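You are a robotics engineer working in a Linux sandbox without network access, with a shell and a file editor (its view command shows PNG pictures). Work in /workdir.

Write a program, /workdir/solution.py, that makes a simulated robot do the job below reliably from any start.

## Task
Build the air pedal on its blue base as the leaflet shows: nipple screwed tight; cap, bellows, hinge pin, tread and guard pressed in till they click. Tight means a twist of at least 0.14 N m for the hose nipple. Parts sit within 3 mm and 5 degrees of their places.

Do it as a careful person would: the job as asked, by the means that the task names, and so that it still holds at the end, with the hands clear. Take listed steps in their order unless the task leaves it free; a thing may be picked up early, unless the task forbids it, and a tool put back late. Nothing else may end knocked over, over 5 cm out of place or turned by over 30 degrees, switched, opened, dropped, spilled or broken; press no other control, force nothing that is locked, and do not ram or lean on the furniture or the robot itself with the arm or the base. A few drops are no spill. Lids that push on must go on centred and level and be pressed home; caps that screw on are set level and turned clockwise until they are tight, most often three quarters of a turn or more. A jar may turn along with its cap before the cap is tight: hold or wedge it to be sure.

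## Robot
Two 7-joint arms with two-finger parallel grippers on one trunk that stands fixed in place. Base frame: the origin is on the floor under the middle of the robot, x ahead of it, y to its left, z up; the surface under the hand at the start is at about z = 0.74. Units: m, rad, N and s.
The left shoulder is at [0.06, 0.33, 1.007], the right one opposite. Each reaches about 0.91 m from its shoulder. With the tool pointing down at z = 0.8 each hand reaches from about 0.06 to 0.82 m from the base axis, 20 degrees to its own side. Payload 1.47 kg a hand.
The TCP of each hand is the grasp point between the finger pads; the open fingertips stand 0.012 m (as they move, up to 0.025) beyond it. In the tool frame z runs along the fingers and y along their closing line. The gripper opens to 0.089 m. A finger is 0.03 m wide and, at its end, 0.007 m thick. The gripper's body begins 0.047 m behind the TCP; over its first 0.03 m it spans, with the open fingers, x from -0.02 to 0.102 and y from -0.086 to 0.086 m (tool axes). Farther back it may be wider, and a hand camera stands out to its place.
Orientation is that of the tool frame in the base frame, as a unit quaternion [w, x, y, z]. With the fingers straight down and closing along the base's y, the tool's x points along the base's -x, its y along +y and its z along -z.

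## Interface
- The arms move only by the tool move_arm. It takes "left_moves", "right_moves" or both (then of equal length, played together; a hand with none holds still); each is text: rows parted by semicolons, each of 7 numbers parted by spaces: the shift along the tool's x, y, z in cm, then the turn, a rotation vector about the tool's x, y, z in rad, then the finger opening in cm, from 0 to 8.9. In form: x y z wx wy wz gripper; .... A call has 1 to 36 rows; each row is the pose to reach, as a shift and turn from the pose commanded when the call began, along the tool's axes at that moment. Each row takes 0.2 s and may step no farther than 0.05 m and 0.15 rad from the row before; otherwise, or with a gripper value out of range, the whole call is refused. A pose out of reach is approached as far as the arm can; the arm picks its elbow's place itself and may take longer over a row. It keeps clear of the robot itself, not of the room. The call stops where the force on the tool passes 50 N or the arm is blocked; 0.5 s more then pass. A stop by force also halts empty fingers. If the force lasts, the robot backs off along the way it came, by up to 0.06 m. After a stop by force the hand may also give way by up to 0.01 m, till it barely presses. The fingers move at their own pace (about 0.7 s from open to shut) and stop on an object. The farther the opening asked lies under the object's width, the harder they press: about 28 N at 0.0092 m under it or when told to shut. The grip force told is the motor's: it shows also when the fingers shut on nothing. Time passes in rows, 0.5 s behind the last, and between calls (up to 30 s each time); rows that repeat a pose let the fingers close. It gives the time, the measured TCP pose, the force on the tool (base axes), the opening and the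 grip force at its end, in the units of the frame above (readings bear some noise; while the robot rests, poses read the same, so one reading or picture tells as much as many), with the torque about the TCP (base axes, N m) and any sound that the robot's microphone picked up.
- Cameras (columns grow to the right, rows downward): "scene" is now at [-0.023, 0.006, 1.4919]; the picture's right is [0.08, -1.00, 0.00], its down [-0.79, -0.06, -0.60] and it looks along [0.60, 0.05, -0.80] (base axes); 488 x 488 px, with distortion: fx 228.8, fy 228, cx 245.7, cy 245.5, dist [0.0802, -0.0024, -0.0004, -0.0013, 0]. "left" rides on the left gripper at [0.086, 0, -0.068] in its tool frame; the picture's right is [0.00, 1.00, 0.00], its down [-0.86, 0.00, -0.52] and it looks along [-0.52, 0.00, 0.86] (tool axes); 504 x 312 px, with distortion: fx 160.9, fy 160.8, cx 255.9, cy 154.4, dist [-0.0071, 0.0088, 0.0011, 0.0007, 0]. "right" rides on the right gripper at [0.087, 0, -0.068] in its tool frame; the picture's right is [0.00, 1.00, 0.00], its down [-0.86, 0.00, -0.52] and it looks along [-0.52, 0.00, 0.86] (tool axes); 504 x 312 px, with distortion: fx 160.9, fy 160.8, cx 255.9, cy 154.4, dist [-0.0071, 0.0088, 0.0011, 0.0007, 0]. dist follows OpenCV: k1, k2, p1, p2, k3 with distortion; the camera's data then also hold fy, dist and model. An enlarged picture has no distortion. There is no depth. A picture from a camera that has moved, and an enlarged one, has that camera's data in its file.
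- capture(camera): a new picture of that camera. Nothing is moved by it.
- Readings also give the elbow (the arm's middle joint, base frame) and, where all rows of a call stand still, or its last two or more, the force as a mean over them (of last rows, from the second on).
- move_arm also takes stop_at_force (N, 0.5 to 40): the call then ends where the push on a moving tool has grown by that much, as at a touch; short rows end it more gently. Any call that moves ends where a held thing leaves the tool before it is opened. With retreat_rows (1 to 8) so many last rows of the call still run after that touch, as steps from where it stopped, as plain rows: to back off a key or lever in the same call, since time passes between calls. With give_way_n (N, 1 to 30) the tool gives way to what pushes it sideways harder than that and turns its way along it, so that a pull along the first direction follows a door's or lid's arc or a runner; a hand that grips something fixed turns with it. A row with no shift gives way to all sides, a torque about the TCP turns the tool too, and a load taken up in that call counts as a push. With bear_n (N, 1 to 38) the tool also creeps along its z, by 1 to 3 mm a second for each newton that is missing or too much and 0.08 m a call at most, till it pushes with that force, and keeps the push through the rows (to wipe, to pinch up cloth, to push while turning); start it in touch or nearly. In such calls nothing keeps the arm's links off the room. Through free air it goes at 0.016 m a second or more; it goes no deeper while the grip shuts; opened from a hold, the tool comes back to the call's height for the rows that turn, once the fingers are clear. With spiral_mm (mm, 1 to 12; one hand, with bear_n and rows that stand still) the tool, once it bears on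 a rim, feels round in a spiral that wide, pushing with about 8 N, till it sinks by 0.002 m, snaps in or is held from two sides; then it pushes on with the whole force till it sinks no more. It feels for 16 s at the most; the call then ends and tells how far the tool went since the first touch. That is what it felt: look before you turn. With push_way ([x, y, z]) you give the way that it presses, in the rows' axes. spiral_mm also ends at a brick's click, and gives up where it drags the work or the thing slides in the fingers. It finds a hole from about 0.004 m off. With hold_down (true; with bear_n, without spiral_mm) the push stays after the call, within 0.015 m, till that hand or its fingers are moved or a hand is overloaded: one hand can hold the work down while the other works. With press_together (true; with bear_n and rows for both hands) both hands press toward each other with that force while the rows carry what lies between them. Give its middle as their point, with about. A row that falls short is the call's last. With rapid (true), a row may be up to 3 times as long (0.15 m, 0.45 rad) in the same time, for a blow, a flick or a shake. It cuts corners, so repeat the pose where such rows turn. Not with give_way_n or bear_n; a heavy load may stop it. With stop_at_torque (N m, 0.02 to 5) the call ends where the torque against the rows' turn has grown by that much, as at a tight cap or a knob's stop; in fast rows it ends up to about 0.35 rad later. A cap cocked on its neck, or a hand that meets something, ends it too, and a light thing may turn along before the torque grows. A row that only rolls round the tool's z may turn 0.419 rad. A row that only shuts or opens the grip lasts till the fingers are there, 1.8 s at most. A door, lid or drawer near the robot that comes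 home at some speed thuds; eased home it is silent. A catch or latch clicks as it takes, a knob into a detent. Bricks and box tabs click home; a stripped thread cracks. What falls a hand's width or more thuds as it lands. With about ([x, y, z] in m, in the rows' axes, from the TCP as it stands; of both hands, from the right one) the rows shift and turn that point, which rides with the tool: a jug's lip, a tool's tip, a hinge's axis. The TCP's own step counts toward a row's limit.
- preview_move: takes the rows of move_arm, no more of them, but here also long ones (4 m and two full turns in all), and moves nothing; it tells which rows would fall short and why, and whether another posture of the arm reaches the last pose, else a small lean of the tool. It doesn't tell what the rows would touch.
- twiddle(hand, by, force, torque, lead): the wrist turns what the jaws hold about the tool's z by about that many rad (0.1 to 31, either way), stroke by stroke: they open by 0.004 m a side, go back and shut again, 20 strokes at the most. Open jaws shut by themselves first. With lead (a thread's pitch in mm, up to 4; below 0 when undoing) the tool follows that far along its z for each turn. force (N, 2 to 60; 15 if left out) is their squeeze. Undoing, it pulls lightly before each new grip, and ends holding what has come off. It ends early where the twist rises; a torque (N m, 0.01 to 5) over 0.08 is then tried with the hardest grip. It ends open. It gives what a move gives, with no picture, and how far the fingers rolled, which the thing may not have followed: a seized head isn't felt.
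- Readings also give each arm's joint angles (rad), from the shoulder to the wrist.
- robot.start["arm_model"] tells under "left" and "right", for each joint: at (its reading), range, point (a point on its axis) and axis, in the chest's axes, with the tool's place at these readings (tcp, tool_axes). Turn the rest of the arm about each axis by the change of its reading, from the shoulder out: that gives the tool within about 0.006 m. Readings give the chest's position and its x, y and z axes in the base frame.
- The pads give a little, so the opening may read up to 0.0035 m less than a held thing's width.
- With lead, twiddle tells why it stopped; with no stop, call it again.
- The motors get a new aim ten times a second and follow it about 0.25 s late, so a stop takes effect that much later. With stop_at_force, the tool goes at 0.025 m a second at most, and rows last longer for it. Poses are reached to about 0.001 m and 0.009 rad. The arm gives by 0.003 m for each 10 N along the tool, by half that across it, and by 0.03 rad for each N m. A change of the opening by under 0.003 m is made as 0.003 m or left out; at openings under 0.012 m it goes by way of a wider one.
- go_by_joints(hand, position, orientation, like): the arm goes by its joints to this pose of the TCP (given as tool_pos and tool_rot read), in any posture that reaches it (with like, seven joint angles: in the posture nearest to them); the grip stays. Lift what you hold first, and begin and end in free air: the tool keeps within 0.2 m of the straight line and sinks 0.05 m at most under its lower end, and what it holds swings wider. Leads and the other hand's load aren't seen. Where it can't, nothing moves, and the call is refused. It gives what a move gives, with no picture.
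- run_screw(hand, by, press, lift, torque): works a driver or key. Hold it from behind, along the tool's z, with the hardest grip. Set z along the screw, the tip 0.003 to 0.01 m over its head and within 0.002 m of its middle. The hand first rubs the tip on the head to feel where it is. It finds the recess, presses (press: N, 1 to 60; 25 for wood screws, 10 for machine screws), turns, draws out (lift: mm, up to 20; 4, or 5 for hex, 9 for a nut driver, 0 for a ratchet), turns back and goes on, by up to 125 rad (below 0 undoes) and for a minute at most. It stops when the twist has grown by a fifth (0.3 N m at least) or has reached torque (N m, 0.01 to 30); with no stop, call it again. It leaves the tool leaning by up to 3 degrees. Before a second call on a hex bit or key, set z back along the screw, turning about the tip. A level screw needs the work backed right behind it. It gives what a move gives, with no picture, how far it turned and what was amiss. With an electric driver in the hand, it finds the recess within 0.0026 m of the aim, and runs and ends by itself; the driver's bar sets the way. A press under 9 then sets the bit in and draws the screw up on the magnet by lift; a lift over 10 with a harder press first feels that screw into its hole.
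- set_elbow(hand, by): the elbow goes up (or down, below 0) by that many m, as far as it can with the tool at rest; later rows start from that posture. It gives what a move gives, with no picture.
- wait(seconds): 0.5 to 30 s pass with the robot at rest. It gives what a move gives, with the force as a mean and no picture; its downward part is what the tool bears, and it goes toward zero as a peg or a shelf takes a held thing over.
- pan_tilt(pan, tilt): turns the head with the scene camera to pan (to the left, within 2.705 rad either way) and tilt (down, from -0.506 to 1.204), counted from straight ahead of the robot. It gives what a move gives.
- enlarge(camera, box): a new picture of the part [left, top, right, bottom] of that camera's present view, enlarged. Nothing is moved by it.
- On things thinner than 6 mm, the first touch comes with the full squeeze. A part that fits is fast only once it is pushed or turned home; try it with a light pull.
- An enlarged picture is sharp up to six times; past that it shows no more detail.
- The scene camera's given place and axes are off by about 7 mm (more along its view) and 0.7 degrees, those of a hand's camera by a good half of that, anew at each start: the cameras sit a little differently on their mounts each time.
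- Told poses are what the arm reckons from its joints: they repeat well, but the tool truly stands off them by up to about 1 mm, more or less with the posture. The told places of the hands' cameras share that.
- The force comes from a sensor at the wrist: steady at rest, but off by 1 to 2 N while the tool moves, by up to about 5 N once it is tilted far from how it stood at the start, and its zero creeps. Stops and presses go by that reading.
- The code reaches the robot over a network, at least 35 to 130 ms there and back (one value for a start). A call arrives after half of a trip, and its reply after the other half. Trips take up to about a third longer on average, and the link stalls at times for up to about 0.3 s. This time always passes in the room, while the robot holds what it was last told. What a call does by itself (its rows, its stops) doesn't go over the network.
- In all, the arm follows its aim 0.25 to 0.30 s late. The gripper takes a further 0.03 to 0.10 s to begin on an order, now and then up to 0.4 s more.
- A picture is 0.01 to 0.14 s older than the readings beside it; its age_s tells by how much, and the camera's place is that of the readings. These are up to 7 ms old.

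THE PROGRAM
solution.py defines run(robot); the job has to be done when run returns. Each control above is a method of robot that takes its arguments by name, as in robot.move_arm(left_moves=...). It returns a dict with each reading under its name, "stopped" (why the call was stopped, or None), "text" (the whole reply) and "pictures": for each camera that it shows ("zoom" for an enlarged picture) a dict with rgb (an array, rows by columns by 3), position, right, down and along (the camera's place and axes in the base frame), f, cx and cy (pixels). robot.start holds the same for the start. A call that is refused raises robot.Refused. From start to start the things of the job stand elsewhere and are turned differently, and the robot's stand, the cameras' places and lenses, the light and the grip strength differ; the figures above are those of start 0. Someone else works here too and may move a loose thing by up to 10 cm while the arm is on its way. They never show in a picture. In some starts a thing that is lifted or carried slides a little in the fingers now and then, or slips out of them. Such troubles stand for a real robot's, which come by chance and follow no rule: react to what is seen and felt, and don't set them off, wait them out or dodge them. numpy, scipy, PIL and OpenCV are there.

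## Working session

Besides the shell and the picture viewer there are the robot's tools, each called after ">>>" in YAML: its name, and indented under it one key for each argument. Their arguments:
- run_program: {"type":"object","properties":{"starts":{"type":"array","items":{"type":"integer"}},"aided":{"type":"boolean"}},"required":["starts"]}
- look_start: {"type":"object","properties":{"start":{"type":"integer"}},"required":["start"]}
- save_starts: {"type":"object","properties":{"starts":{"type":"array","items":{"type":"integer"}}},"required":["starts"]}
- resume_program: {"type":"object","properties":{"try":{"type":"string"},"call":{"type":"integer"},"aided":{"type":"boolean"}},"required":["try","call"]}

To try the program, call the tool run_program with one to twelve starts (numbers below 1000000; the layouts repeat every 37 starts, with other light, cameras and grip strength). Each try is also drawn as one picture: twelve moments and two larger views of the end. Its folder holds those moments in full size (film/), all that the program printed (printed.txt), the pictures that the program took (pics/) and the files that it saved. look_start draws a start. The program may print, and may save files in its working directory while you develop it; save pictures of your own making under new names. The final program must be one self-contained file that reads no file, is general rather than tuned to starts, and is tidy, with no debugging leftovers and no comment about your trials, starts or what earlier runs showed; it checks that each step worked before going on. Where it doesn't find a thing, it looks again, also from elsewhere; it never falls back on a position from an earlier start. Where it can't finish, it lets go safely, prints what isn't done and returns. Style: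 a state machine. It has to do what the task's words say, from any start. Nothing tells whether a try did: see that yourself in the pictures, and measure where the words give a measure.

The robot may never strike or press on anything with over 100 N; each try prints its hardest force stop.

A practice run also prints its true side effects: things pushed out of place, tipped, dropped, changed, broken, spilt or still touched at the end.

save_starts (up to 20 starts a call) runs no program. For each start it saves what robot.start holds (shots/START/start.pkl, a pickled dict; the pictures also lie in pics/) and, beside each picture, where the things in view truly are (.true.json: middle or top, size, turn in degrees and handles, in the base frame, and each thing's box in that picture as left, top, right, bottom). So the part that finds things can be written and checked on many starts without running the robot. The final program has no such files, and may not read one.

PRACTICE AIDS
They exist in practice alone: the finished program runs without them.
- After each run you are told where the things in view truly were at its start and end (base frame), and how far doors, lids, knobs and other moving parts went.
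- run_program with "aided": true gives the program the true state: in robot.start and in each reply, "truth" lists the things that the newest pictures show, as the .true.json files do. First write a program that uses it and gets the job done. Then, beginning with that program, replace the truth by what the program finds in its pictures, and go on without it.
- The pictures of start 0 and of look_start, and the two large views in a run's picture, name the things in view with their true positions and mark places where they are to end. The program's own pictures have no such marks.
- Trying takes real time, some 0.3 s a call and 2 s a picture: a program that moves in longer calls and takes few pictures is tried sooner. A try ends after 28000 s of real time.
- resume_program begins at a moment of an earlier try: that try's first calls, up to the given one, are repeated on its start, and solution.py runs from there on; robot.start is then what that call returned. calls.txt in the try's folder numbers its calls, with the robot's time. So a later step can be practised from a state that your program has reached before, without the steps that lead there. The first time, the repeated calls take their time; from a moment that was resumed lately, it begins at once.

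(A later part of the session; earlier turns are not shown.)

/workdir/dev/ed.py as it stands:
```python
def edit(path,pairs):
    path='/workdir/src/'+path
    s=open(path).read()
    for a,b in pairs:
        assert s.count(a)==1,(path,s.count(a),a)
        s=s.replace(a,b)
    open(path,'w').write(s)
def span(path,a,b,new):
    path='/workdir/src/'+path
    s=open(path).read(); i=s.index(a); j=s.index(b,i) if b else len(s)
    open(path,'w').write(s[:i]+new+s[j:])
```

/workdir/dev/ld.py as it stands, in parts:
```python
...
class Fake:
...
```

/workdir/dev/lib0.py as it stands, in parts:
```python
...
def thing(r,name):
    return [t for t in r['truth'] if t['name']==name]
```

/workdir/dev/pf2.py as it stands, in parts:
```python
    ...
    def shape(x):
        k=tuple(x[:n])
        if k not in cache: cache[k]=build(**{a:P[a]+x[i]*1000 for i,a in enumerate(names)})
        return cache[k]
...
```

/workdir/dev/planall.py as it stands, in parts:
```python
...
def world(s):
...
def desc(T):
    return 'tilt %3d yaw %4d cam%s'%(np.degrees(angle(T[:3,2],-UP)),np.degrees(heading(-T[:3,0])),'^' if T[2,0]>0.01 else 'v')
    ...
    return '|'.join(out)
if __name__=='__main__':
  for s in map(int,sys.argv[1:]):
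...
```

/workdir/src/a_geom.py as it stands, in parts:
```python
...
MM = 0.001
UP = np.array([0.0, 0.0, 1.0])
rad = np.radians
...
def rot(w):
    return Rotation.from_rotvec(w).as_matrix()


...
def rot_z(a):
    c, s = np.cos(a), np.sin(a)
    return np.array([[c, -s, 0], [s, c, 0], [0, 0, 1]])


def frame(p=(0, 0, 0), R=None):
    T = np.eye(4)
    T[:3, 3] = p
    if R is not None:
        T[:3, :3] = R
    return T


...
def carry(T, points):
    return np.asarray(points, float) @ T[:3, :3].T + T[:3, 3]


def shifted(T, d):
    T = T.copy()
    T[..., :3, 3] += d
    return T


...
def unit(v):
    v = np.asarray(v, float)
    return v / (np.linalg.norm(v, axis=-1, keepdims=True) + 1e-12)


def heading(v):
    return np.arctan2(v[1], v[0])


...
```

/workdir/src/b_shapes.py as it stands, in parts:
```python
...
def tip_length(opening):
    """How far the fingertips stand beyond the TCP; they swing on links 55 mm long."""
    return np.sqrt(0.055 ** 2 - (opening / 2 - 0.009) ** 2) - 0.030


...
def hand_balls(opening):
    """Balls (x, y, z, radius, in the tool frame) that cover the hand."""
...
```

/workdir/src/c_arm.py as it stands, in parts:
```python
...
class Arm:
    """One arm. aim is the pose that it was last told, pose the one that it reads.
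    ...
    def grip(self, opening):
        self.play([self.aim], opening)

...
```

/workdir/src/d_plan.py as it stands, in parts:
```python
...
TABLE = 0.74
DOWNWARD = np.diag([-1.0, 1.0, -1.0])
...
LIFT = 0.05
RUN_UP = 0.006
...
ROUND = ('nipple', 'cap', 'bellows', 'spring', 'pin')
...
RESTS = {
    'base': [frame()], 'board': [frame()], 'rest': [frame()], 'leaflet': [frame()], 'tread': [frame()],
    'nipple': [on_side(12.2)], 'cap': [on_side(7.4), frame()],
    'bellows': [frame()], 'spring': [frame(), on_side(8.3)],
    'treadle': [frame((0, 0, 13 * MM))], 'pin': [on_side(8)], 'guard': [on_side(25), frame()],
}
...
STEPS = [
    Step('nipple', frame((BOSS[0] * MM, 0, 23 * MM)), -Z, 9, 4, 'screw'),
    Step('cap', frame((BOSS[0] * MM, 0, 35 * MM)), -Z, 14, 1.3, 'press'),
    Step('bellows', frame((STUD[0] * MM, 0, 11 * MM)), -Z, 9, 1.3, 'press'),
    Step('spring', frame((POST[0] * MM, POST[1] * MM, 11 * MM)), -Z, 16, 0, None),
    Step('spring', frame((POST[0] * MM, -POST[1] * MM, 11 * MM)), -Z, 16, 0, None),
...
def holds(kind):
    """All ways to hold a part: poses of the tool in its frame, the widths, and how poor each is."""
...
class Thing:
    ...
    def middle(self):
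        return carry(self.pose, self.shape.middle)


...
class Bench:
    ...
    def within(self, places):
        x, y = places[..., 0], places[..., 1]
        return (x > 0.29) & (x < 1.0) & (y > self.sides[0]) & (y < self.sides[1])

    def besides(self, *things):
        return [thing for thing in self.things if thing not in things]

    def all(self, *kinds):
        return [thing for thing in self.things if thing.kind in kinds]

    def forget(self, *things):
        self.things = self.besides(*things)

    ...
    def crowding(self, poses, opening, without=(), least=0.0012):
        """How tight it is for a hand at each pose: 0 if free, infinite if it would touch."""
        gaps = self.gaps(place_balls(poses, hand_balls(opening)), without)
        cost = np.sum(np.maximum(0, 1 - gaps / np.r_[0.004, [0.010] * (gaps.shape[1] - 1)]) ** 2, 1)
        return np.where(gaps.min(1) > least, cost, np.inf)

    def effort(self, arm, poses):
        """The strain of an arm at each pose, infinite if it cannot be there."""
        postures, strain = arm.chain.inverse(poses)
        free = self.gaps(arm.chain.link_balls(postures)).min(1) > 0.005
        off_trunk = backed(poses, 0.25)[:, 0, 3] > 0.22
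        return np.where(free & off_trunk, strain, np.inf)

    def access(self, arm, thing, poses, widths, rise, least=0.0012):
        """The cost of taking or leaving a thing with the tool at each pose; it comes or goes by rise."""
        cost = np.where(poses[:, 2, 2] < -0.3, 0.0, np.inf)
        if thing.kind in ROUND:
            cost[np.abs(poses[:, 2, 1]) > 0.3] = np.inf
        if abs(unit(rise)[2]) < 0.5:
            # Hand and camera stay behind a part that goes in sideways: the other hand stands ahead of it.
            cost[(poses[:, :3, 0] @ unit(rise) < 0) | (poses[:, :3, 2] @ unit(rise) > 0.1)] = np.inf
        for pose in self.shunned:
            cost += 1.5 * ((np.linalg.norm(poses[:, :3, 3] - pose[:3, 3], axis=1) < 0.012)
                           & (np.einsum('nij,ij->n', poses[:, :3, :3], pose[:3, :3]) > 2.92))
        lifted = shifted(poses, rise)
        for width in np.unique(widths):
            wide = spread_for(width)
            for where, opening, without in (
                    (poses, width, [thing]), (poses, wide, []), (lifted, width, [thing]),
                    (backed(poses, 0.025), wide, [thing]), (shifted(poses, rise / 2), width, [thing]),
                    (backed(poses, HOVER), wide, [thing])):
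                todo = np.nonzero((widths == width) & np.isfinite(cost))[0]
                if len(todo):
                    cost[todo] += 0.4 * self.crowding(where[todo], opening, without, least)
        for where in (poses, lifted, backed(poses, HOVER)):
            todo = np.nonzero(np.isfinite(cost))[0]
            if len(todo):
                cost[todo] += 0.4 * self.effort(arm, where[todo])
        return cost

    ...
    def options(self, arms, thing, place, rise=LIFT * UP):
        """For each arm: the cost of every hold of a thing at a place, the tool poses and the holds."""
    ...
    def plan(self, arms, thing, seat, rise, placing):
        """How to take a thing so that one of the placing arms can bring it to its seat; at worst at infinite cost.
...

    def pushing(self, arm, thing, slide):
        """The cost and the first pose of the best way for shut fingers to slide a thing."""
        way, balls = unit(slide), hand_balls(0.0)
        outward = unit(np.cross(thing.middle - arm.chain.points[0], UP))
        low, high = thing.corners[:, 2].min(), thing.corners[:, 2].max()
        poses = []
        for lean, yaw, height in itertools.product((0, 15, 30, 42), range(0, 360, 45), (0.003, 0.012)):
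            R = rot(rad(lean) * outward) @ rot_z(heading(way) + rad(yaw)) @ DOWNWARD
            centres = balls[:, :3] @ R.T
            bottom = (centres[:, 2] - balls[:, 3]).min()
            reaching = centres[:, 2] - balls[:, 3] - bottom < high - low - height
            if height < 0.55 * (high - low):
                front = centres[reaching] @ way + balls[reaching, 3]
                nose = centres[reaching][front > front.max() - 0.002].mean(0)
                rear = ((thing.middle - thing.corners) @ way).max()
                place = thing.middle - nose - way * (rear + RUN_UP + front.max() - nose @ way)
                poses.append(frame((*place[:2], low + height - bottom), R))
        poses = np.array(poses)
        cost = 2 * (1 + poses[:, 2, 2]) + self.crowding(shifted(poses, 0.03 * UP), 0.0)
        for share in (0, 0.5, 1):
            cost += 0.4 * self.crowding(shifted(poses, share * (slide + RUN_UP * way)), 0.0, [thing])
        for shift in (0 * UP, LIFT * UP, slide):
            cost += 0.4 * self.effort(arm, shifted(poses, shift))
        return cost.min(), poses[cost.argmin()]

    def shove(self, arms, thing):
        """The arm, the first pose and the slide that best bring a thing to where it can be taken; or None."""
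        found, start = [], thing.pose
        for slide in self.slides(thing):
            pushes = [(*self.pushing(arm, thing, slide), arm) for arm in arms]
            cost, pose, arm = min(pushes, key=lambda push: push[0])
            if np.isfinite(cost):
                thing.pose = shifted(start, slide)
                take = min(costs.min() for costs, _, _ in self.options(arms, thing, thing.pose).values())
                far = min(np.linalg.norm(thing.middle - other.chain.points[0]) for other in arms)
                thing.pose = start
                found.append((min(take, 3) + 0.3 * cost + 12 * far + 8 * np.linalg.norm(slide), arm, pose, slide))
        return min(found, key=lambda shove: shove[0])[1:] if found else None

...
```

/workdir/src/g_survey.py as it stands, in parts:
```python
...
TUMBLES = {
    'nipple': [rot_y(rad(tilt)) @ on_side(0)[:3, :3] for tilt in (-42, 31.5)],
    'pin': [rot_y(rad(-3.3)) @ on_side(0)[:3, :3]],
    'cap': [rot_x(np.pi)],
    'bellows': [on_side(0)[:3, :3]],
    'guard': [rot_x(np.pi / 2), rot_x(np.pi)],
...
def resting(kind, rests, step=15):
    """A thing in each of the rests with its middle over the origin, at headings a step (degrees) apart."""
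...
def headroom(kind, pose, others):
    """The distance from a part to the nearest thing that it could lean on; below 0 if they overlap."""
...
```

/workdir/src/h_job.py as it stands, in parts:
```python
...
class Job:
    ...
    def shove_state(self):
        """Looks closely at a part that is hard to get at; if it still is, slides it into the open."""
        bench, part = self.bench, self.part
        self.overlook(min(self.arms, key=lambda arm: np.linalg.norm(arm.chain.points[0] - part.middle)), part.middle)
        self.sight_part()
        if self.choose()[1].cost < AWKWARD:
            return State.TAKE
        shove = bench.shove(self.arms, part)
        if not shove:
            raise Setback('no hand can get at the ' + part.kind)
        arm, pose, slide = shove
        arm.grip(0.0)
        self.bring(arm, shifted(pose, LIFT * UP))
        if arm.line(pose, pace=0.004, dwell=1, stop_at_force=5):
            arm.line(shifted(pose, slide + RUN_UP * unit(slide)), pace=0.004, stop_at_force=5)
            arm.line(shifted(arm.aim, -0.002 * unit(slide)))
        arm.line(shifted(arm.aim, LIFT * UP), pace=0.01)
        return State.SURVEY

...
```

```bash
cd /workdir && python3 - <<'E'
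import sys; sys.path.insert(0,'dev')
from ed import *
span('d_plan.py','    def pushing(self','    def shove(self','''    def pushing(self, arm, thing, slide):
        """The cost and the first pose of the best way for the tips of shut fingers to slide a thing."""
        way, balls, rim = unit(slide), hand_balls(0.0), carry(thing.pose, thing.shape.rim)
        balls = balls[balls[:, 2] > tip_length(0.0) - 0.04]
        outward = unit(np.cross(thing.middle - arm.chain.points[0], UP))
        low, tall, rear = rim[:, 2].min(), np.ptp(rim[:, 2]), ((thing.middle - rim) @ way).max()
        heights = (0.003, min(0.012, 0.7 * tall))
        poses = []
        for lean, yaw, height in itertools.product((0, 15, 30, 42), range(0, 360, 45), heights):
            R = rot(rad(lean) * outward) @ rot_z(heading(way) + rad(yaw)) @ DOWNWARD
            centres = balls[:, :3] @ R.T
            bottom = (centres[:, 2] - balls[:, 3]).min()
            reaching = centres[:, 2] - balls[:, 3] - bottom < tall - height
            front = centres[reaching] @ way + balls[reaching, 3]
            nose = centres[reaching][front > front.max() - 0.002].mean(0)
            place = thing.middle - nose - way * (rear + RUN_UP + front.max() - nose @ way)
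            poses.append(frame((*place[:2], low + height - bottom), R))
        poses = np.array(poses)
        cost = 2 * (1 + poses[:, 2, 2]) + self.distaste(poses) + self.crowding(shifted(poses, 0.03 * UP), 0.0)
        for share in (0, 0.5, 1):
            cost += 0.4 * self.crowding(shifted(poses, share * (slide + RUN_UP * way)), 0.0, [thing])
        for shift in (0 * UP, LIFT * UP, slide):
            cost += 0.4 * self.effort(arm, shifted(poses, shift))
        return cost.min(), poses[cost.argmin()]

''')
edit('d_plan.py',[('''        for pose in self.shunned:
            cost += 1.5 * ((np.linalg.norm(poses[:, :3, 3] - pose[:3, 3], axis=1) < 0.012)
                           & (np.einsum('nij,ij->n', poses[:, :3, :3], pose[:3, :3]) > 2.92))
        lifted =''','''        cost += self.distaste(poses)
        lifted ='''),
('''    def access(self, arm''','''    def distaste(self, poses):
        """The added cost of tool poses that are like shunned ones."""
        return sum(1.5 * ((np.linalg.norm(poses[:, :3, 3] - pose[:3, 3], axis=1) < 0.012)
                          & (np.einsum('nij,ij->n', poses[:, :3, :3], pose[:3, :3]) > 2.92)) for pose in self.shunned)

    def access(self, arm''')])
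edit('h_job.py',[('''        arm, pose, slide = shove
        arm.grip(0.0)
''','''        arm, pose, slide = shove
        bench.shunned.append(pose)
        arm.grip(0.0)
''')])
E
cat > dev/stress.py <<'E'
# parts dropped against obstacles: is there a way to get them?
import sys; A=sys.argv[1:]; sys.argv=sys.argv[:1]
src=open('/workdir/dev/planall.py').read(); exec(src[:src.index("if __name__")])
rng=np.random.default_rng(int(A[0])); N=int(A[1]); kinds=A[2].split(',') if len(A)>2 else ['nipple','cap','bellows','spring','pin','tread','guard','treadle']
shots=[s for s in range(37) if os.path.exists(f'/workdir/shots/{s}/start.pkl')]
for n in range(N):
    s=int(rng.choice(shots)); kind=str(rng.choice(kinds))
    r=Fake(s); arms=[Arm(r,'left'),Arm(r,'right')]; b,base=world(s)
    k=[st.kind for st in STEPS].index(kind); st=STEPS[k]
    for prev in STEPS[:k]:
        c=[t for t in b.all(prev.kind) if not t.fitted]
        if c: c[0].pose=base.pose@prev.seat; c[0].fitted=True
    c=[t for t in b.all(kind) if not t.fitted]
    if not c: continue
    t=c[0]; others=b.besides(t)
    rests=RESTS[kind]+([frame(R=R) for R in TUMBLES.get(kind,[])] if rng.random()<0.3 else [])
    ri=int(rng.integers(len(rests))); poses=resting(kind,[rests[ri]],5); P=poses[rng.integers(len(poses))]
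    P=frame(R=rot_z(np.pi*rng.integers(2)))@P
    o=rng.choice([x for x in others if not x.fitted]+[base]*2+b.all('board')*2)
    for _ in range(200):
        way=rot_z(rng.uniform(0,6.28))@X; found=None
        for d in np.arange(0.3,0,-0.002):
            pose=shifted(P,(*(o.middle+way*d)[:2],TABLE))
            if headroom(kind,pose,[o])<0.0015: break
            found=pose
        if found is not None and headroom(kind,found,others)>0.001 and b.within(found[:3,3]) and 0.36<found[0,3]<0.8: break
    else: continue
    t.pose=found; mid=t.middle.copy(); t0=time.time()
    seat=base.pose@st.seat; rel=shifted(seat,-st.way*st.hang*MM); rise=-st.way*(st.clear+(5 if kind=='pin' else 35))*MM; pl=arms if kind!='pin' else arms[1:]
    out=''; ok=False; shoves=0
    for _ in range(7):
        p=b.plan(arms,t,rel,rise,pl); out+=' %s%.1f'%(p.arm.side[0],p.cost)
        if p.cost>4*(1+shoves/2):
            shoves+=1; sh=b.shove(arms,t)
            if sh: out+=' SHOVE(%s %s %s d%.0f)'%(sh[0].side[0],np.round(sh[2][:2]*1000),desc(sh[1]),np.linalg.norm(sh[1][:3,3]-t.middle)*1000); t.pose=shifted(t.pose,sh[2]); continue
            out+=' NOSHOVE'
            if not np.isfinite(p.cost): break
            continue
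        if p.stopover is None: ok=True; break
        t.pose=p.stopover
    print('ok  ' if ok else 'FAIL',n,s,kind,'rest',ri,'by',o.kind,np.round(mid*1000),'%.0fs'%(time.time()-t0),out,flush=True)
E
export OMP_NUM_THREADS=1 OPENBLAS_NUM_THREADS=1; (timeout 550 python3 dev/stress.py 1 90 > /tmp/s1.txt 2>&1 &) ; timeout 550 python3 dev/stress.py 2 90 spring,nipple,cap > /tmp/s2.txt 2>&1; sleep 5; grep -c ok /tmp/s1.txt /tmp/s2.txt; grep -h -v ^ok /tmp/s1.txt /tmp/s2.txt | cut -c1-220; grep -h SHOVE /tmp/s?.txt | grep ^ok | head -20 | cut -c1-200
```

```text
/tmp/s1.txt:81
/tmp/s2.txt:64
FAIL 26 4 bellows rest 1 by base [704. -18. 762.] 38s  linf SHOVE(l [22. 12.] tilt  30 yaw  166 cam^ d54) linf SHOVE(l [22. 12.] tilt  15 yaw  165 cam^ d51) linf SHOVE(l [-25.   0.] tilt  30 yaw  132 cam^ d50) linf SHOVE
FAIL 42 0 treadle rest 2 by tread [415. 229. 769.] 43s  linf SHOVE(r [-87.  50.] tilt   0 yaw  -29 camv d84) linf SHOVE(r [-22.  12.] tilt   0 yaw  -29 camv d84) linf SHOVE(r [-12.  22.] tilt   0 yaw  -14 camv d64) linf 
FAIL 68 35 bellows rest 1 by board [ 640. -219.  762.] 85s  linf SHOVE(r [-50.   0.] tilt  15 yaw  179 cam^ d49) linf SHOVE(r [-22.  12.] tilt   0 yaw  -75 camv d46) linf SHOVE(r [-12.  22.] tilt  15 yaw  164 cam^ d49) l
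FAIL 78 23 treadle rest 0 by board [ 617. -139.  753.] 1s  linf NOSHOVE
FAIL 88 31 cap rest 0 by guard [777. 339. 747.] 4s  linf NOSHOVE
FAIL 1 3 cap rest 2 by spring [ 534. -241.  749.] 111s  linf SHOVE(r [-100.    0.] tilt   0 yaw -135 camv d39) linf SHOVE(l [-100.    0.] tilt   0 yaw   44 camv d39) linf SHOVE(l [-43. -25.] tilt   0 yaw  -14 camv d39) l
FAIL 8 29 nipple rest 0 by guard [620. 213. 752.] 15s  linf SHOVE(l [ 22. -13.] tilt  15 yaw -164 cam^ d48) linf SHOVE(l [ 22. -13.] tilt  15 yaw -164 cam^ d48) linf NOSHOVE
FAIL 9 33 spring rest 1 by leaflet [751.  34. 748.] 31s  linf SHOVE(l [-12.  22.] tilt  30 yaw  115 cam^ d41) linf SHOVE(l [-22.  12.] tilt  15 yaw  -75 camv d45) linf SHOVE(l [-25.  43.] tilt  15 yaw   30 camv d36) linf
FAIL 11 21 nipple rest 0 by guard [660. 194. 752.] 8s  linf NOSHOVE
FAIL 12 14 cap rest 1 by guard [729. 294. 749.] 5s  linf NOSHOVE
FAIL 42 25 nipple rest 2 by treadle [625. 153. 752.] 4s  linf NOSHOVE
FAIL 48 20 cap rest 1 by guard [773. 460. 749.] 3s  linf NOSHOVE
FAIL 53 8 spring rest 1 by treadle [764. 125. 748.] 4s  linf NOSHOVE
FAIL 54 5 cap rest 2 by rest [481. 175. 749.] 85s  linf SHOVE(r [-87.  50.] tilt  15 yaw  -74 cam^ d42) linf SHOVE(r [-87.  50.] tilt   0 yaw   14 camv d40) linf SHOVE(r [-12.  22.] tilt   0 yaw  -14 camv d40) linf SHOVE
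FAIL 64 27 spring rest 1 by tread [555.  29. 748.] 1s  linf NOSHOVE
ok   0 17 pin rest 0 by board [654. -87. 748.] 7s  rinf SHOVE(r [-100.    0.] tilt  15 yaw  179 cam^ d70) r0.2
ok   16 14 pin rest 0 by base [456.  14. 748.] 10s  rinf SHOVE(r [-50.  87.] tilt  15 yaw -104 cam^ d71) r0.2
ok   18 35 pin rest 1 by rest [483. 252. 746.] 8s  rinf SHOVE(l [-87.  50.] tilt   0 yaw -165 camv d73) l1.1 r0.2
ok   19 11 nipple rest 2 by base [709. 118. 752.] 5s  linf SHOVE(l [50.  0.] tilt  15 yaw -179 cam^ d48) l2.0 l0.8
ok   21 16 spring rest 1 by tread [687. 393. 748.] 6s  linf SHOVE(l [-100.    0.] tilt  15 yaw  179 cam^ d41) l1.4 l0.4
ok   22 16 cap rest 0 by treadle [437. 231. 747.] 13s  linf SHOVE(l [-43. -25.] tilt   0 yaw -104 camv d42) r1.8 l1.0
ok   27 19 nipple rest 0 by bellows [446.  83. 752.] 11s  linf SHOVE(l [-43. -25.] tilt   0 yaw  165 camv d43) r1.1
ok   28 29 nipple rest 0 by board [ 702. -202.  752.] 11s  linf SHOVE(r [-100.    0.] tilt  15 yaw  -45 camv d41) r1.2
ok   33 18 pin rest 1 by base [712. 120. 746.] 9s  rinf SHOVE(r [25.  0.] tilt  15 yaw  179 cam^ d73) l1.1 r0.2
ok   38 5 pin rest 0 by leaflet [ 742. -142.  748.] 7s  rinf SHOVE(r [-22.  12.] tilt  15 yaw -119 cam^ d34) r1.2 r0.2
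ok   43 27 cap rest 0 by board [ 722. -291.  747.] 5s  linf SHOVE(r [ 0. 50.] tilt  15 yaw   90 camv d42) r1.9 l1.0
ok   46 9 pin rest 0 by base [607.  69. 748.] 7s  rinf SHOVE(r [100.   0.] tilt  15 yaw  179 cam^ d73) l1.3 r0.2
ok   48 28 pin rest 0 by board [ 736. -117.  748.] 7s  rinf SHOVE(l [ 13. -22.] tilt  15 yaw   74 cam^ d77) r1.2 r0.2
ok   64 29 pin rest 0 by board [ 616. -318.  748.] 10s  rinf SHOVE(r [-100.    0.] tilt   0 yaw  -45 camv d56) r0.2
ok   66 31 pin rest 0 by base [814. -22. 748.] 4s  rinf SHOVE(l [-50. -87.] tilt  42 yaw  148 cam^ d61) r1.2
ok   71 17 cap rest 0 by leaflet [758.  28. 747.] 11s  linf SHOVE(r [-50.  87.] tilt  30 yaw -100 cam^ d33) l1.8 l1.0
ok   81 18 pin rest 1 by guard [441. 163. 746.] 8s  rinf SHOVE(l [-100.    0.] tilt   0 yaw   44 camv d67) r0.2
ok   82 5 pin rest 0 by leaflet [ 742. -197.  748.] 5s  rinf SHOVE(r [-43.  25.] tilt  15 yaw -119 cam^ d34) r0.2
ok   84 25 nipple rest 2 by base [604.  74. 752.] 8s  linf SHOVE(l [-100.    0.] tilt   0 yaw  180 camv d45) r1.6 l0.8
ok   85 17 pin rest 0 by guard [602. 375. 748.] 6s  rinf SHOVE(l [-25. -43.] tilt  15 yaw   60 camv d72) l1.1 r0.2
```

```bash
cd /workdir && grep -H -E "slipped|left the tool" runs/03[3-9]_*/printed.txt runs/04*/printed.txt | cut -c1-130; echo; cat runs/03[5-9]_*/printed.txt runs/04*/printed.txt | grep -v "^fitted" | sed 's/stopped:.*//' | sort | uniq -c | sort -rn | head -40; ls -d runs/03[5-9]_* runs/04* | wc -l
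```

```text
runs/034_start1/printed.txt:TAKE: the bellows has slipped out
runs/034_start33/printed.txt:PUT_DOWN: the right arm was stopped: stopped (right hand): the held thing left the tool; the commande
runs/034_start33/printed.txt:SEAT: the left arm was stopped: stopped (left hand): the held thing left the tool; the commanded pose
runs/034_start8/printed.txt:SEAT: the left arm was stopped: stopped (left hand): the held thing left the tool; the commanded pose 
runs/034_start8/printed.txt:SURVEY: the left arm was stopped: stopped (left hand): the held thing left the tool; the commanded pos
runs/035_start12/printed.txt:TAKE: the cap has slipped out
runs/035_start2/printed.txt:SEAT: the right arm was stopped: stopped in row 6 (right hand): the held thing left the tool; the comm
runs/035_start2/printed.txt:TAKE: the cap has slipped out
runs/035_start21/printed.txt:TAKE: the cap has slipped out
runs/035_start21/printed.txt:PUT_DOWN: the right arm was stopped: stopped (right hand): the held thing left the tool; the commande
runs/035_start21/printed.txt:PUT_DOWN: the right arm was stopped: stopped (right hand): the held thing left the tool; the commande
runs/035_start33/printed.txt:TAKE: the nipple has slipped out
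runs/035_start33/printed.txt:SEAT: the left arm was stopped: stopped (left hand): the held thing left the tool; the commanded pose
runs/035_start5/printed.txt:PUT_DOWN: the left arm was stopped: stopped (left hand): the held thing left the tool; the commanded p
runs/038_start12/printed.txt:SEAT: the left arm was stopped: stopped (left hand): the held thing left the tool; the commanded pose
runs/038_start15/printed.txt:PUT_DOWN: the left arm was stopped: stopped (left hand): the held thing left the tool; the commanded 
runs/038_start26/printed.txt:SEAT: the left arm was stopped: stopped (left hand): the held thing left the tool; the commanded pose
runs/038_start26/printed.txt:PUT_DOWN: the left arm was stopped: stopped (left hand): the held thing left the tool; the commanded 
runs/038_start6/printed.txt:TAKE: the nipple has slipped out
runs/038_start6/printed.txt:SEAT: the left arm was stopped: stopped (left hand): the held thing left the tool; the commanded pose 
runs/040_start28/printed.txt:TAKE: the spring has slipped out
runs/040_start28/printed.txt:SEAT: the left arm was stopped: stopped (left hand): the held thing left the tool; the commanded pose

     34 The air pedal is built.
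     13 TAKE: the fingers met something short of the tread
     12 PUT_DOWN: the right arm has no free way
     10 SEAT: the cap does not go in
      6 SEAT: the base is not where it was
      5 SEAT: the left arm was 
      4 TAKE: the spring has been moved
      3 TAKE: the cap has slipped out
      3 TAKE: the cap has been moved
      3 PUT_DOWN: the left arm was 
      2 TAKE: the nipple has slipped out
      2 TAKE: the nipple has been moved
      2 TAKE: the bellows has been moved
      2 SEAT: the tread does not go in
      2 PUT_DOWN: the right arm was 
      2 Not done: spring, treadle, pin, tread, guard
      1 TAKE: the spring has slipped out
      1 TAKE: the fingers met something short of the cap
      1 TAKE: the fingers have missed the tread
      1 TAKE: the fingers have missed the nipple
      1 TAKE: the fingers have missed the cap
      1 SEAT: the treadle does not go in
      1 SEAT: the right arm was 
      1 SEAT: the right arm has no free way
      1 SEAT: the pin does not go in
      1 SEAT: the nipple does not go in
      1 SEAT: the guard does not go in
      1 Not done: tread, guard
      1 Not done: cap, bellows, spring, spring, treadle, pin, tread, guard
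      1 CONFIRM: the tread does not sit in its place
      1 CONFIRM: the cap does not sit in its place
38
```

```bash
cd /workdir && cat > dev/open.py <<'E'
# every way of lying, in the open: is there a plan?
import sys; A=sys.argv[1:]; sys.argv=sys.argv[:1]
src=open('/workdir/dev/planall.py').read(); exec(src[:src.index("if __name__")])
for kind in A[0].split(','):
  rests=RESTS[kind]+[frame(R=R) for R in TUMBLES.get(kind,[])]
  for ri,rest in enumerate(rests):
   for yaw in ((0,90,180,270) if kind not in ROUND or abs(rest[2,2])<0.9 else (0,)):
    s=0; r=Fake(s); arms=[Arm(r,'left'),Arm(r,'right')]; b,base=world(s)
    k=[st.kind for st in STEPS].index(kind); st=STEPS[k]
    for prev in STEPS[:k]:
        c=[t for t in b.all(prev.kind) if not t.fitted]
        if c: c[0].pose=base.pose@prev.seat; c[0].fitted=True
    t=[t for t in b.all(kind) if not t.fitted][0]
    b.forget(*[x for x in b.things if not x.fitted and x is not t and x.kind not in('base','leaflet')])
    t.pose=frame((0.5,0.2,TABLE),rot_z(rad(yaw)))@resting(kind,[rest])[0]
    seat=base.pose@st.seat; rel=shifted(seat,-st.way*st.hang*MM); rise=-st.way*(st.clear+(5 if kind=='pin' else 35))*MM; pl=arms if kind!='pin' else arms[1:]
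    out=''
    for _ in range(4):
        p=b.plan(arms,t,rel,rise,pl); out+=' %s%.1f %s'%(p.arm.side[0],p.cost,desc(p.tool))
        if not np.isfinite(p.cost) or p.stopover is None: break
        t.pose=p.stopover
    print(kind,ri,yaw,out,flush=True)
E
export OMP_NUM_THREADS=1 OPENBLAS_NUM_THREADS=1; python3 dev/open.py nipple,cap,bellows,spring > /tmp/o1 & python3 dev/open.py pin,guard,treadle > /tmp/o2; wait; cat /tmp/o1 /tmp/o2
```

```text
nipple 0 0  l0.8 tilt  34 yaw  180 camv
nipple 0 90  l0.8 tilt  34 yaw  -90 camv
nipple 0 180  r1.0 tilt  52 yaw  180 cam^
nipple 0 270  r0.9 tilt  46 yaw  -90 cam^
nipple 1 0  l0.6 tilt  10 yaw  180 camv
nipple 1 90  l0.6 tilt  60 yaw   89 cam^
nipple 1 180  l0.6 tilt  10 yaw  180 cam^
nipple 1 270  r0.4 tilt  60 yaw  -90 cam^
nipple 2 0  r1.6 tilt  13 yaw  180 cam^ l0.8 tilt  34 yaw  -90 camv
nipple 2 90  r1.6 tilt  13 yaw  -90 cam^ l0.8 tilt  34 yaw  -90 camv
nipple 2 180  r1.7 tilt  56 yaw  180 cam^ l0.8 tilt  34 yaw  -90 camv
nipple 2 270  r1.6 tilt  56 yaw  -90 cam^ l0.8 tilt  34 yaw  -90 camv
cap 0 0  r1.7 tilt   0 yaw    0 camv l1.0 tilt  52 yaw  119 cam^
cap 0 90  l1.1 tilt  44 yaw   89 cam^
cap 0 180  r1.2 tilt  52 yaw  180 cam^
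cap 0 270  r1.1 tilt  52 yaw  -90 cam^
cap 1 0  l0.4 tilt  14 yaw  157 cam^
cap 2 0  linf tilt  90 yaw   90 camv
bellows 0 0  l0.0 tilt   0 yaw -112 camv
bellows 1 0  linf tilt  90 yaw  180 camv
bellows 1 90  linf tilt  90 yaw  -90 camv
bellows 1 180  linf tilt  90 yaw    0 camv
bellows 1 270  linf tilt  90 yaw   89 camv
spring 0 0  l0.4 tilt  14 yaw  157 camv
spring 1 0  r1.5 tilt  52 yaw  180 cam^ l0.4 tilt  14 yaw  135 cam^
spring 1 90  r1.4 tilt  52 yaw  -90 cam^ l0.4 tilt  14 yaw  135 cam^
spring 1 180  r1.5 tilt  52 yaw  180 cam^ l0.4 tilt  14 yaw  135 cam^
spring 1 270  r1.4 tilt  52 yaw  -90 cam^ l0.4 tilt  14 yaw  135 cam^
pin 0 0  l1.1 tilt   0 yaw  180 camv r0.2 tilt   0 yaw -120 camv
pin 0 90  l1.1 tilt   0 yaw   89 camv r0.2 tilt   0 yaw  -30 camv
pin 0 180  r0.2 tilt   0 yaw    0 camv
pin 0 270  r0.3 tilt   0 yaw   89 camv
pin 1 0  r0.7 tilt   3 yaw  180 cam^
pin 1 90  r0.9 tilt   3 yaw  -90 cam^
pin 1 180  r0.1 tilt   3 yaw    0 cam^
pin 1 270  r0.3 tilt   3 yaw   89 cam^
guard 0 0  l0.9 tilt  32 yaw  180 camv
guard 0 90  l0.7 tilt  46 yaw  -90 camv
guard 0 180  r1.0 tilt  46 yaw  180 cam^
guard 0 270  l0.7 tilt  46 yaw   89 camv
guard 1 0  l0.1 tilt   0 yaw  -90 camv
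guard 1 90  l0.1 tilt   0 yaw  180 camv
guard 1 180  l0.1 tilt   0 yaw  -90 camv
guard 1 270  l0.1 tilt   0 yaw  180 camv
guard 2 0  l0.5 tilt  62 yaw  -90 cam^
guard 2 90  l1.4 tilt  48 yaw  -90 camv l0.7 tilt  46 yaw   29 camv
guard 2 180  l0.6 tilt  62 yaw   89 cam^
guard 2 270  l1.4 tilt  48 yaw   89 camv l0.7 tilt  46 yaw   29 camv
guard 3 0  r1.6 tilt  45 yaw -180 cam^ l0.8 tilt  46 yaw    0 camv
guard 3 90  r1.4 tilt  65 yaw  -89 cam^ l0.7 tilt  46 yaw   29 camv
guard 3 180  r1.6 tilt  45 yaw  180 cam^ l0.8 tilt  46 yaw    0 camv
guard 3 270  r1.4 tilt  65 yaw  -90 cam^ l0.7 tilt  46 yaw   29 camv
treadle 0 0  l0.0 tilt   0 yaw -180 camv
treadle 0 90  l0.0 tilt   0 yaw  -90 camv
treadle 0 180  r0.1 tilt   0 yaw    0 camv
treadle 0 270  l0.0 tilt   0 yaw   89 camv
treadle 1 0  linf tilt  90 yaw    0 camv
treadle 1 90  linf tilt  90 yaw   90 camv
treadle 1 180  linf tilt  90 yaw  180 camv
treadle 1 270  linf tilt  90 yaw  -90 camv
treadle 2 0  linf tilt  90 yaw    0 camv
treadle 2 90  linf tilt  90 yaw   90 camv
treadle 2 180  linf tilt  90 yaw  180 camv
treadle 2 270  linf tilt  90 yaw  -90 camv
```

```bash
cd /workdir && cat > /tmp/d.py <<'E'
import sys; sys.argv=sys.argv[:1]
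src=open('/workdir/dev/planall.py').read(); exec(src[:src.index("if __name__")])
for kind,ri in (('bellows',1),('cap',2)):
    rests=RESTS[kind]+[frame(R=R) for R in TUMBLES.get(kind,[])]
    s=0; r=Fake(s); arms=[Arm(r,'left'),Arm(r,'right')]; b,base=world(s)
    t=b.all(kind)[0]; b.forget(*[x for x in b.things if x is not t and x.kind not in('base','leaflet')])
    poses,w,f=holds(kind)
    res=[]
    for k in range(len(rests)):
        t.pose=frame((0.5,0.2,TABLE),rot_z(rad(90)))@resting(kind,[rests[k]])[0]
        res.append(b.options(arms[:1],t,t.pose)[arms[0]][0])
    for i,p in enumerate(poses): print(kind,np.round(p[:3,2],2),np.round(p[:3,3]*1000,1),[round(r[i],2) for r in res])
E
python3 /tmp/d.py
```

```text
bellows [ 0.  0. -1.] [ 0.   0.  29.4] [np.float64(0.0), np.float64(inf)]
bellows [ 0.  0. -1.] [ 0.   0.  29.4] [np.float64(0.0), np.float64(inf)]
bellows [-0.24  0.   -0.97] [-2.8  0.  32.3] [np.float64(0.06), np.float64(inf)]
bellows [-0.24  0.   -0.97] [-2.8  0.  32.3] [np.float64(0.06), np.float64(inf)]
bellows [-0.47  0.   -0.88] [-1.8  0.  33.5] [np.float64(0.14), np.float64(inf)]
bellows [-0.47  0.   -0.88] [-1.8  0.  33.5] [np.float64(0.13), np.float64(inf)]
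bellows [-0.67  0.   -0.74] [ 4.9  0.  33.1] [np.float64(0.23), np.float64(inf)]
bellows [-0.67  0.   -0.74] [ 4.9  0.  33.1] [np.float64(0.19), np.float64(inf)]
bellows [-1.  0.  0.] [13.4  0.  17. ] [np.float64(inf), np.float64(0.02)]
bellows [-1.  0.  0.] [13.4  0.  17. ] [np.float64(inf), np.float64(0.02)]
bellows [-0.83  0.   -0.56] [17.5  0.  18.1] [np.float64(inf), np.float64(0.21)]
bellows [-0.83  0.   -0.56] [17.5  0.  18.1] [np.float64(inf), np.float64(0.21)]
bellows [-0.64  0.   -0.77] [16.2  0.  25.6] [np.float64(inf), np.float64(inf)]
bellows [-0.64  0.   -0.77] [16.2  0.  25.6] [np.float64(inf), np.float64(0.35)]
cap [-1.  0.  0.] [19.5  0.  11. ] [np.float64(0.19), np.float64(inf), np.float64(inf)]
cap [-1.  0.  0.] [19.5  0.  11. ] [np.float64(0.19), np.float64(inf), np.float64(inf)]
cap [-0.91  0.    0.42] [23.3  0.  13.6] [np.float64(0.33), np.float64(inf), np.float64(inf)]
cap [-0.91  0.    0.42] [23.3  0.  13.6] [np.float64(0.33), np.float64(inf), np.float64(inf)]
cap [-0.71  0.    0.71] [22.4  0.   3.6] [np.float64(0.57), np.float64(inf), np.float64(inf)]
cap [-0.71  0.    0.71] [22.4  0.   3.6] [np.float64(inf), np.float64(inf), np.float64(inf)]
cap [-0.91  0.   -0.42] [23.3  0.   8.4] [np.float64(0.35), np.float64(inf), np.float64(inf)]
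cap [-0.91  0.   -0.42] [23.3  0.   8.4] [np.float64(0.35), np.float64(inf), np.float64(inf)]
cap [-0.81  0.   -0.59] [23.2  0.  14. ] [np.float64(0.44), np.float64(inf), np.float64(inf)]
cap [-0.81  0.   -0.59] [23.2  0.  14. ] [np.float64(0.44), np.float64(inf), np.float64(inf)]
cap [-0.72  0.   -0.69] [22.5  0.  17.9] [np.float64(inf), np.float64(inf), np.float64(inf)]
cap [-0.72  0.   -0.69] [22.5  0.  17.9] [np.float64(0.51), np.float64(inf), np.float64(inf)]
cap [-0.62  0.   -0.79] [21.3  0.  21.8] [np.float64(inf), np.float64(inf), np.float64(inf)]
cap [-0.62  0.   -0.79] [21.3  0.  21.8] [np.float64(0.67), np.float64(inf), np.float64(inf)]
cap [-0.5   0.   -0.87] [19.5  0.  25.4] [np.float64(inf), np.float64(inf), np.float64(inf)]
cap [-0.5   0.   -0.87] [19.5  0.  25.4] [np.float64(0.85), np.float64(inf), np.float64(inf)]
cap [-1.  0.  0.] [19.5  0.  14. ] [np.float64(0.21), np.float64(inf), np.float64(inf)]
cap [-1.  0.  0.] [19.5  0.  14. ] [np.float64(0.21), np.float64(inf), np.float64(inf)]
cap [-0.91  0.    0.42] [23.3  0.  16.6] [np.float64(0.35), np.float64(inf), np.float64(inf)]
cap [-0.91  0.    0.42] [23.3  0.  16.6] [np.float64(0.35), np.float64(inf), np.float64(inf)]
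cap [-0.71  0.    0.71] [22.4  0.   6.6] [np.float64(0.59), np.float64(inf), np.float64(inf)]
cap [-0.71  0.    0.71] [22.4  0.   6.6] [np.float64(inf), np.float64(inf), np.float64(inf)]
cap [-0.91  0.   -0.42] [23.3  0.  11.4] [np.float64(0.36), np.float64(inf), np.float64(inf)]
cap [-0.91  0.   -0.42] [23.3  0.  11.4] [np.float64(0.36), np.float64(inf), np.float64(inf)]
cap [-0.81  0.   -0.59] [23.2  0.  17. ] [np.float64(0.46), np.float64(inf), np.float64(inf)]
cap [-0.81  0.   -0.59] [23.2  0.  17. ] [np.float64(0.46), np.float64(inf), np.float64(inf)]
cap [-0.72  0.   -0.69] [22.5  0.  20.9] [np.float64(inf), np.float64(inf), np.float64(inf)]
cap [-0.72  0.   -0.69] [22.5  0.  20.9] [np.float64(0.53), np.float64(inf), np.float64(inf)]
cap [-0.62  0.   -0.79] [21.3  0.  24.8] [np.float64(inf), np.float64(inf), np.float64(inf)]
cap [-0.62  0.   -0.79] [21.3  0.  24.8] [np.float64(0.69), np.float64(inf), np.float64(inf)]
cap [-0.5   0.   -0.87] [19.5  0.  28.4] [np.float64(inf), np.float64(inf), np.float64(inf)]
cap [-0.5   0.   -0.87] [19.5  0.  28.4] [np.float64(0.87), np.float64(inf), np.float64(inf)]
cap [-1.  0.  0.] [19.5  0.  16. ] [np.float64(0.23), np.float64(inf), np.float64(inf)]
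cap [-1.  0.  0.] [19.5  0.  16. ] [np.float64(0.23), np.float64(inf), np.float64(inf)]
cap [-0.91  0.    0.42] [23.3  0.  18.6] [np.float64(0.37), np.float64(inf), np.float64(inf)]
cap [-0.91  0.    0.42] [23.3  0.  18.6] [np.float64(0.37), np.float64(inf), np.float64(inf)]
cap [-0.71  0.    0.71] [22.4  0.   8.6] [np.float64(0.61), np.float64(inf), np.float64(inf)]
cap [-0.71  0.    0.71] [22.4  0.   8.6] [np.float64(inf), np.float64(inf), np.float64(inf)]
cap [-0.91  0.   -0.42] [23.3  0.  13.4] [np.float64(0.38), np.float64(inf), np.float64(inf)]
cap [-0.91  0.   -0.42] [23.3  0.  13.4] [np.float64(0.38), np.float64(inf), np.float64(inf)]
cap [-0.81  0.   -0.59] [23.2  0.  19. ] [np.float64(0.47), np.float64(inf), np.float64(inf)]
cap [-0.81  0.   -0.59] [23.2  0.  19. ] [np.float64(0.47), np.float64(inf), np.float64(inf)]
cap [-0.72  0.   -0.69] [22.5  0.  22.9] [np.float64(inf), np.float64(inf), np.float64(inf)]
cap [-0.72  0.   -0.69] [22.5  0.  22.9] [np.float64(0.55), np.float64(inf), np.float64(inf)]
cap [-0.62  0.   -0.79] [21.3  0.  26.8] [np.float64(inf), np.float64(inf), np.float64(inf)]
cap [-0.62  0.   -0.79] [21.3  0.  26.8] [np.float64(0.71), np.float64(inf), np.float64(inf)]
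cap [-0.5   0.   -0.87] [19.5  0.  30.4] [np.float64(inf), np.float64(0.62), np.float64(inf)]
cap [-0.5   0.   -0.87] [19.5  0.  30.4] [np.float64(0.89), np.float64(0.6), np.float64(inf)]
cap [ 0.  0. -1.] [ 0.  0. 30.] [np.float64(inf), np.float64(0.06), np.float64(inf)]
cap [ 0.  0. -1.] [ 0.  0. 30.] [np.float64(inf), np.float64(0.06), np.float64(inf)]
cap [-0.24  0.   -0.97] [-2.3  0.  32.7] [np.float64(inf), np.float64(0.13), np.float64(inf)]
cap [-0.24  0.   -0.97] [-2.3  0.  32.7] [np.float64(inf), np.float64(0.12), np.float64(inf)]
cap [-0.47  0.   -0.88] [-1.1  0.  33.9] [np.float64(inf), np.float64(0.2), np.float64(inf)]
cap [-0.47  0.   -0.88] [-1.1  0.  33.9] [np.float64(inf), np.float64(0.19), np.float64(inf)]
cap [0. 0. 1.] [  0.   0. -10.] [np.float64(inf), np.float64(inf), np.float64(0.08)]
cap [0. 0. 1.] [  0.   0. -10.] [np.float64(inf), np.float64(inf), np.float64(0.08)]
cap [-0.54  0.    0.84] [  1.4   0.  -13.8] [np.float64(inf), np.float64(inf), np.float64(0.23)]
cap [-0.54  0.    0.84] [  1.4   0.  -13.8] [np.float64(inf), np.float64(inf), np.float64(0.25)]
cap [-0.72  0.    0.69] [  7.9   0.  -12.8] [np.float64(inf), np.float64(inf), np.float64(inf)]
cap [-0.72  0.    0.69] [  7.9   0.  -12.8] [np.float64(inf), np.float64(inf), np.float64(0.36)]
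cap [-1.  0.  0.] [20.   0.   9.5] [np.float64(0.92), np.float64(inf), np.float64(inf)]
cap [-1.  0.  0.] [20.   0.   9.5] [np.float64(0.44), np.float64(inf), np.float64(inf)]
cap [-0.97 -0.24  0.  ] [22.8 -2.   9.5] [np.float64(1.07), np.float64(inf), np.float64(inf)]
cap [-0.97 -0.24  0.  ] [22.8 -2.   9.5] [np.float64(0.5), np.float64(inf), np.float64(inf)]
cap [-0.97  0.24  0.  ] [22.8  2.   9.5] [np.float64(0.73), np.float64(inf), np.float64(inf)]
cap [-0.97  0.24  0.  ] [22.8  2.   9.5] [np.float64(0.51), np.float64(inf), np.float64(inf)]
cap [-0.88 -0.47  0.  ] [23.9 -1.1  9.5] [np.float64(1.04), np.float64(inf), np.float64(inf)]
cap [-0.88 -0.47  0.  ] [23.9 -1.1  9.5] [np.float64(0.52), np.float64(inf), np.float64(inf)]
cap [-0.88  0.47  0.  ] [23.9  1.1  9.5] [np.float64(0.94), np.float64(inf), np.float64(inf)]
cap [-0.88  0.47  0.  ] [23.9  1.1  9.5] [np.float64(0.52), np.float64(inf), np.float64(inf)]
cap [-0.74 -0.67  0.  ] [23.3  6.   9.5] [np.float64(1.06), np.float64(inf), np.float64(inf)]
cap [-0.74 -0.67  0.  ] [23.3  6.   9.5] [np.float64(0.59), np.float64(inf), np.float64(inf)]
cap [-0.74  0.67  0.  ] [23.3 -6.   9.5] [np.float64(0.62), np.float64(inf), np.float64(inf)]
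cap [-0.74  0.67  0.  ] [23.3 -6.   9.5] [np.float64(0.62), np.float64(inf), np.float64(inf)]
```

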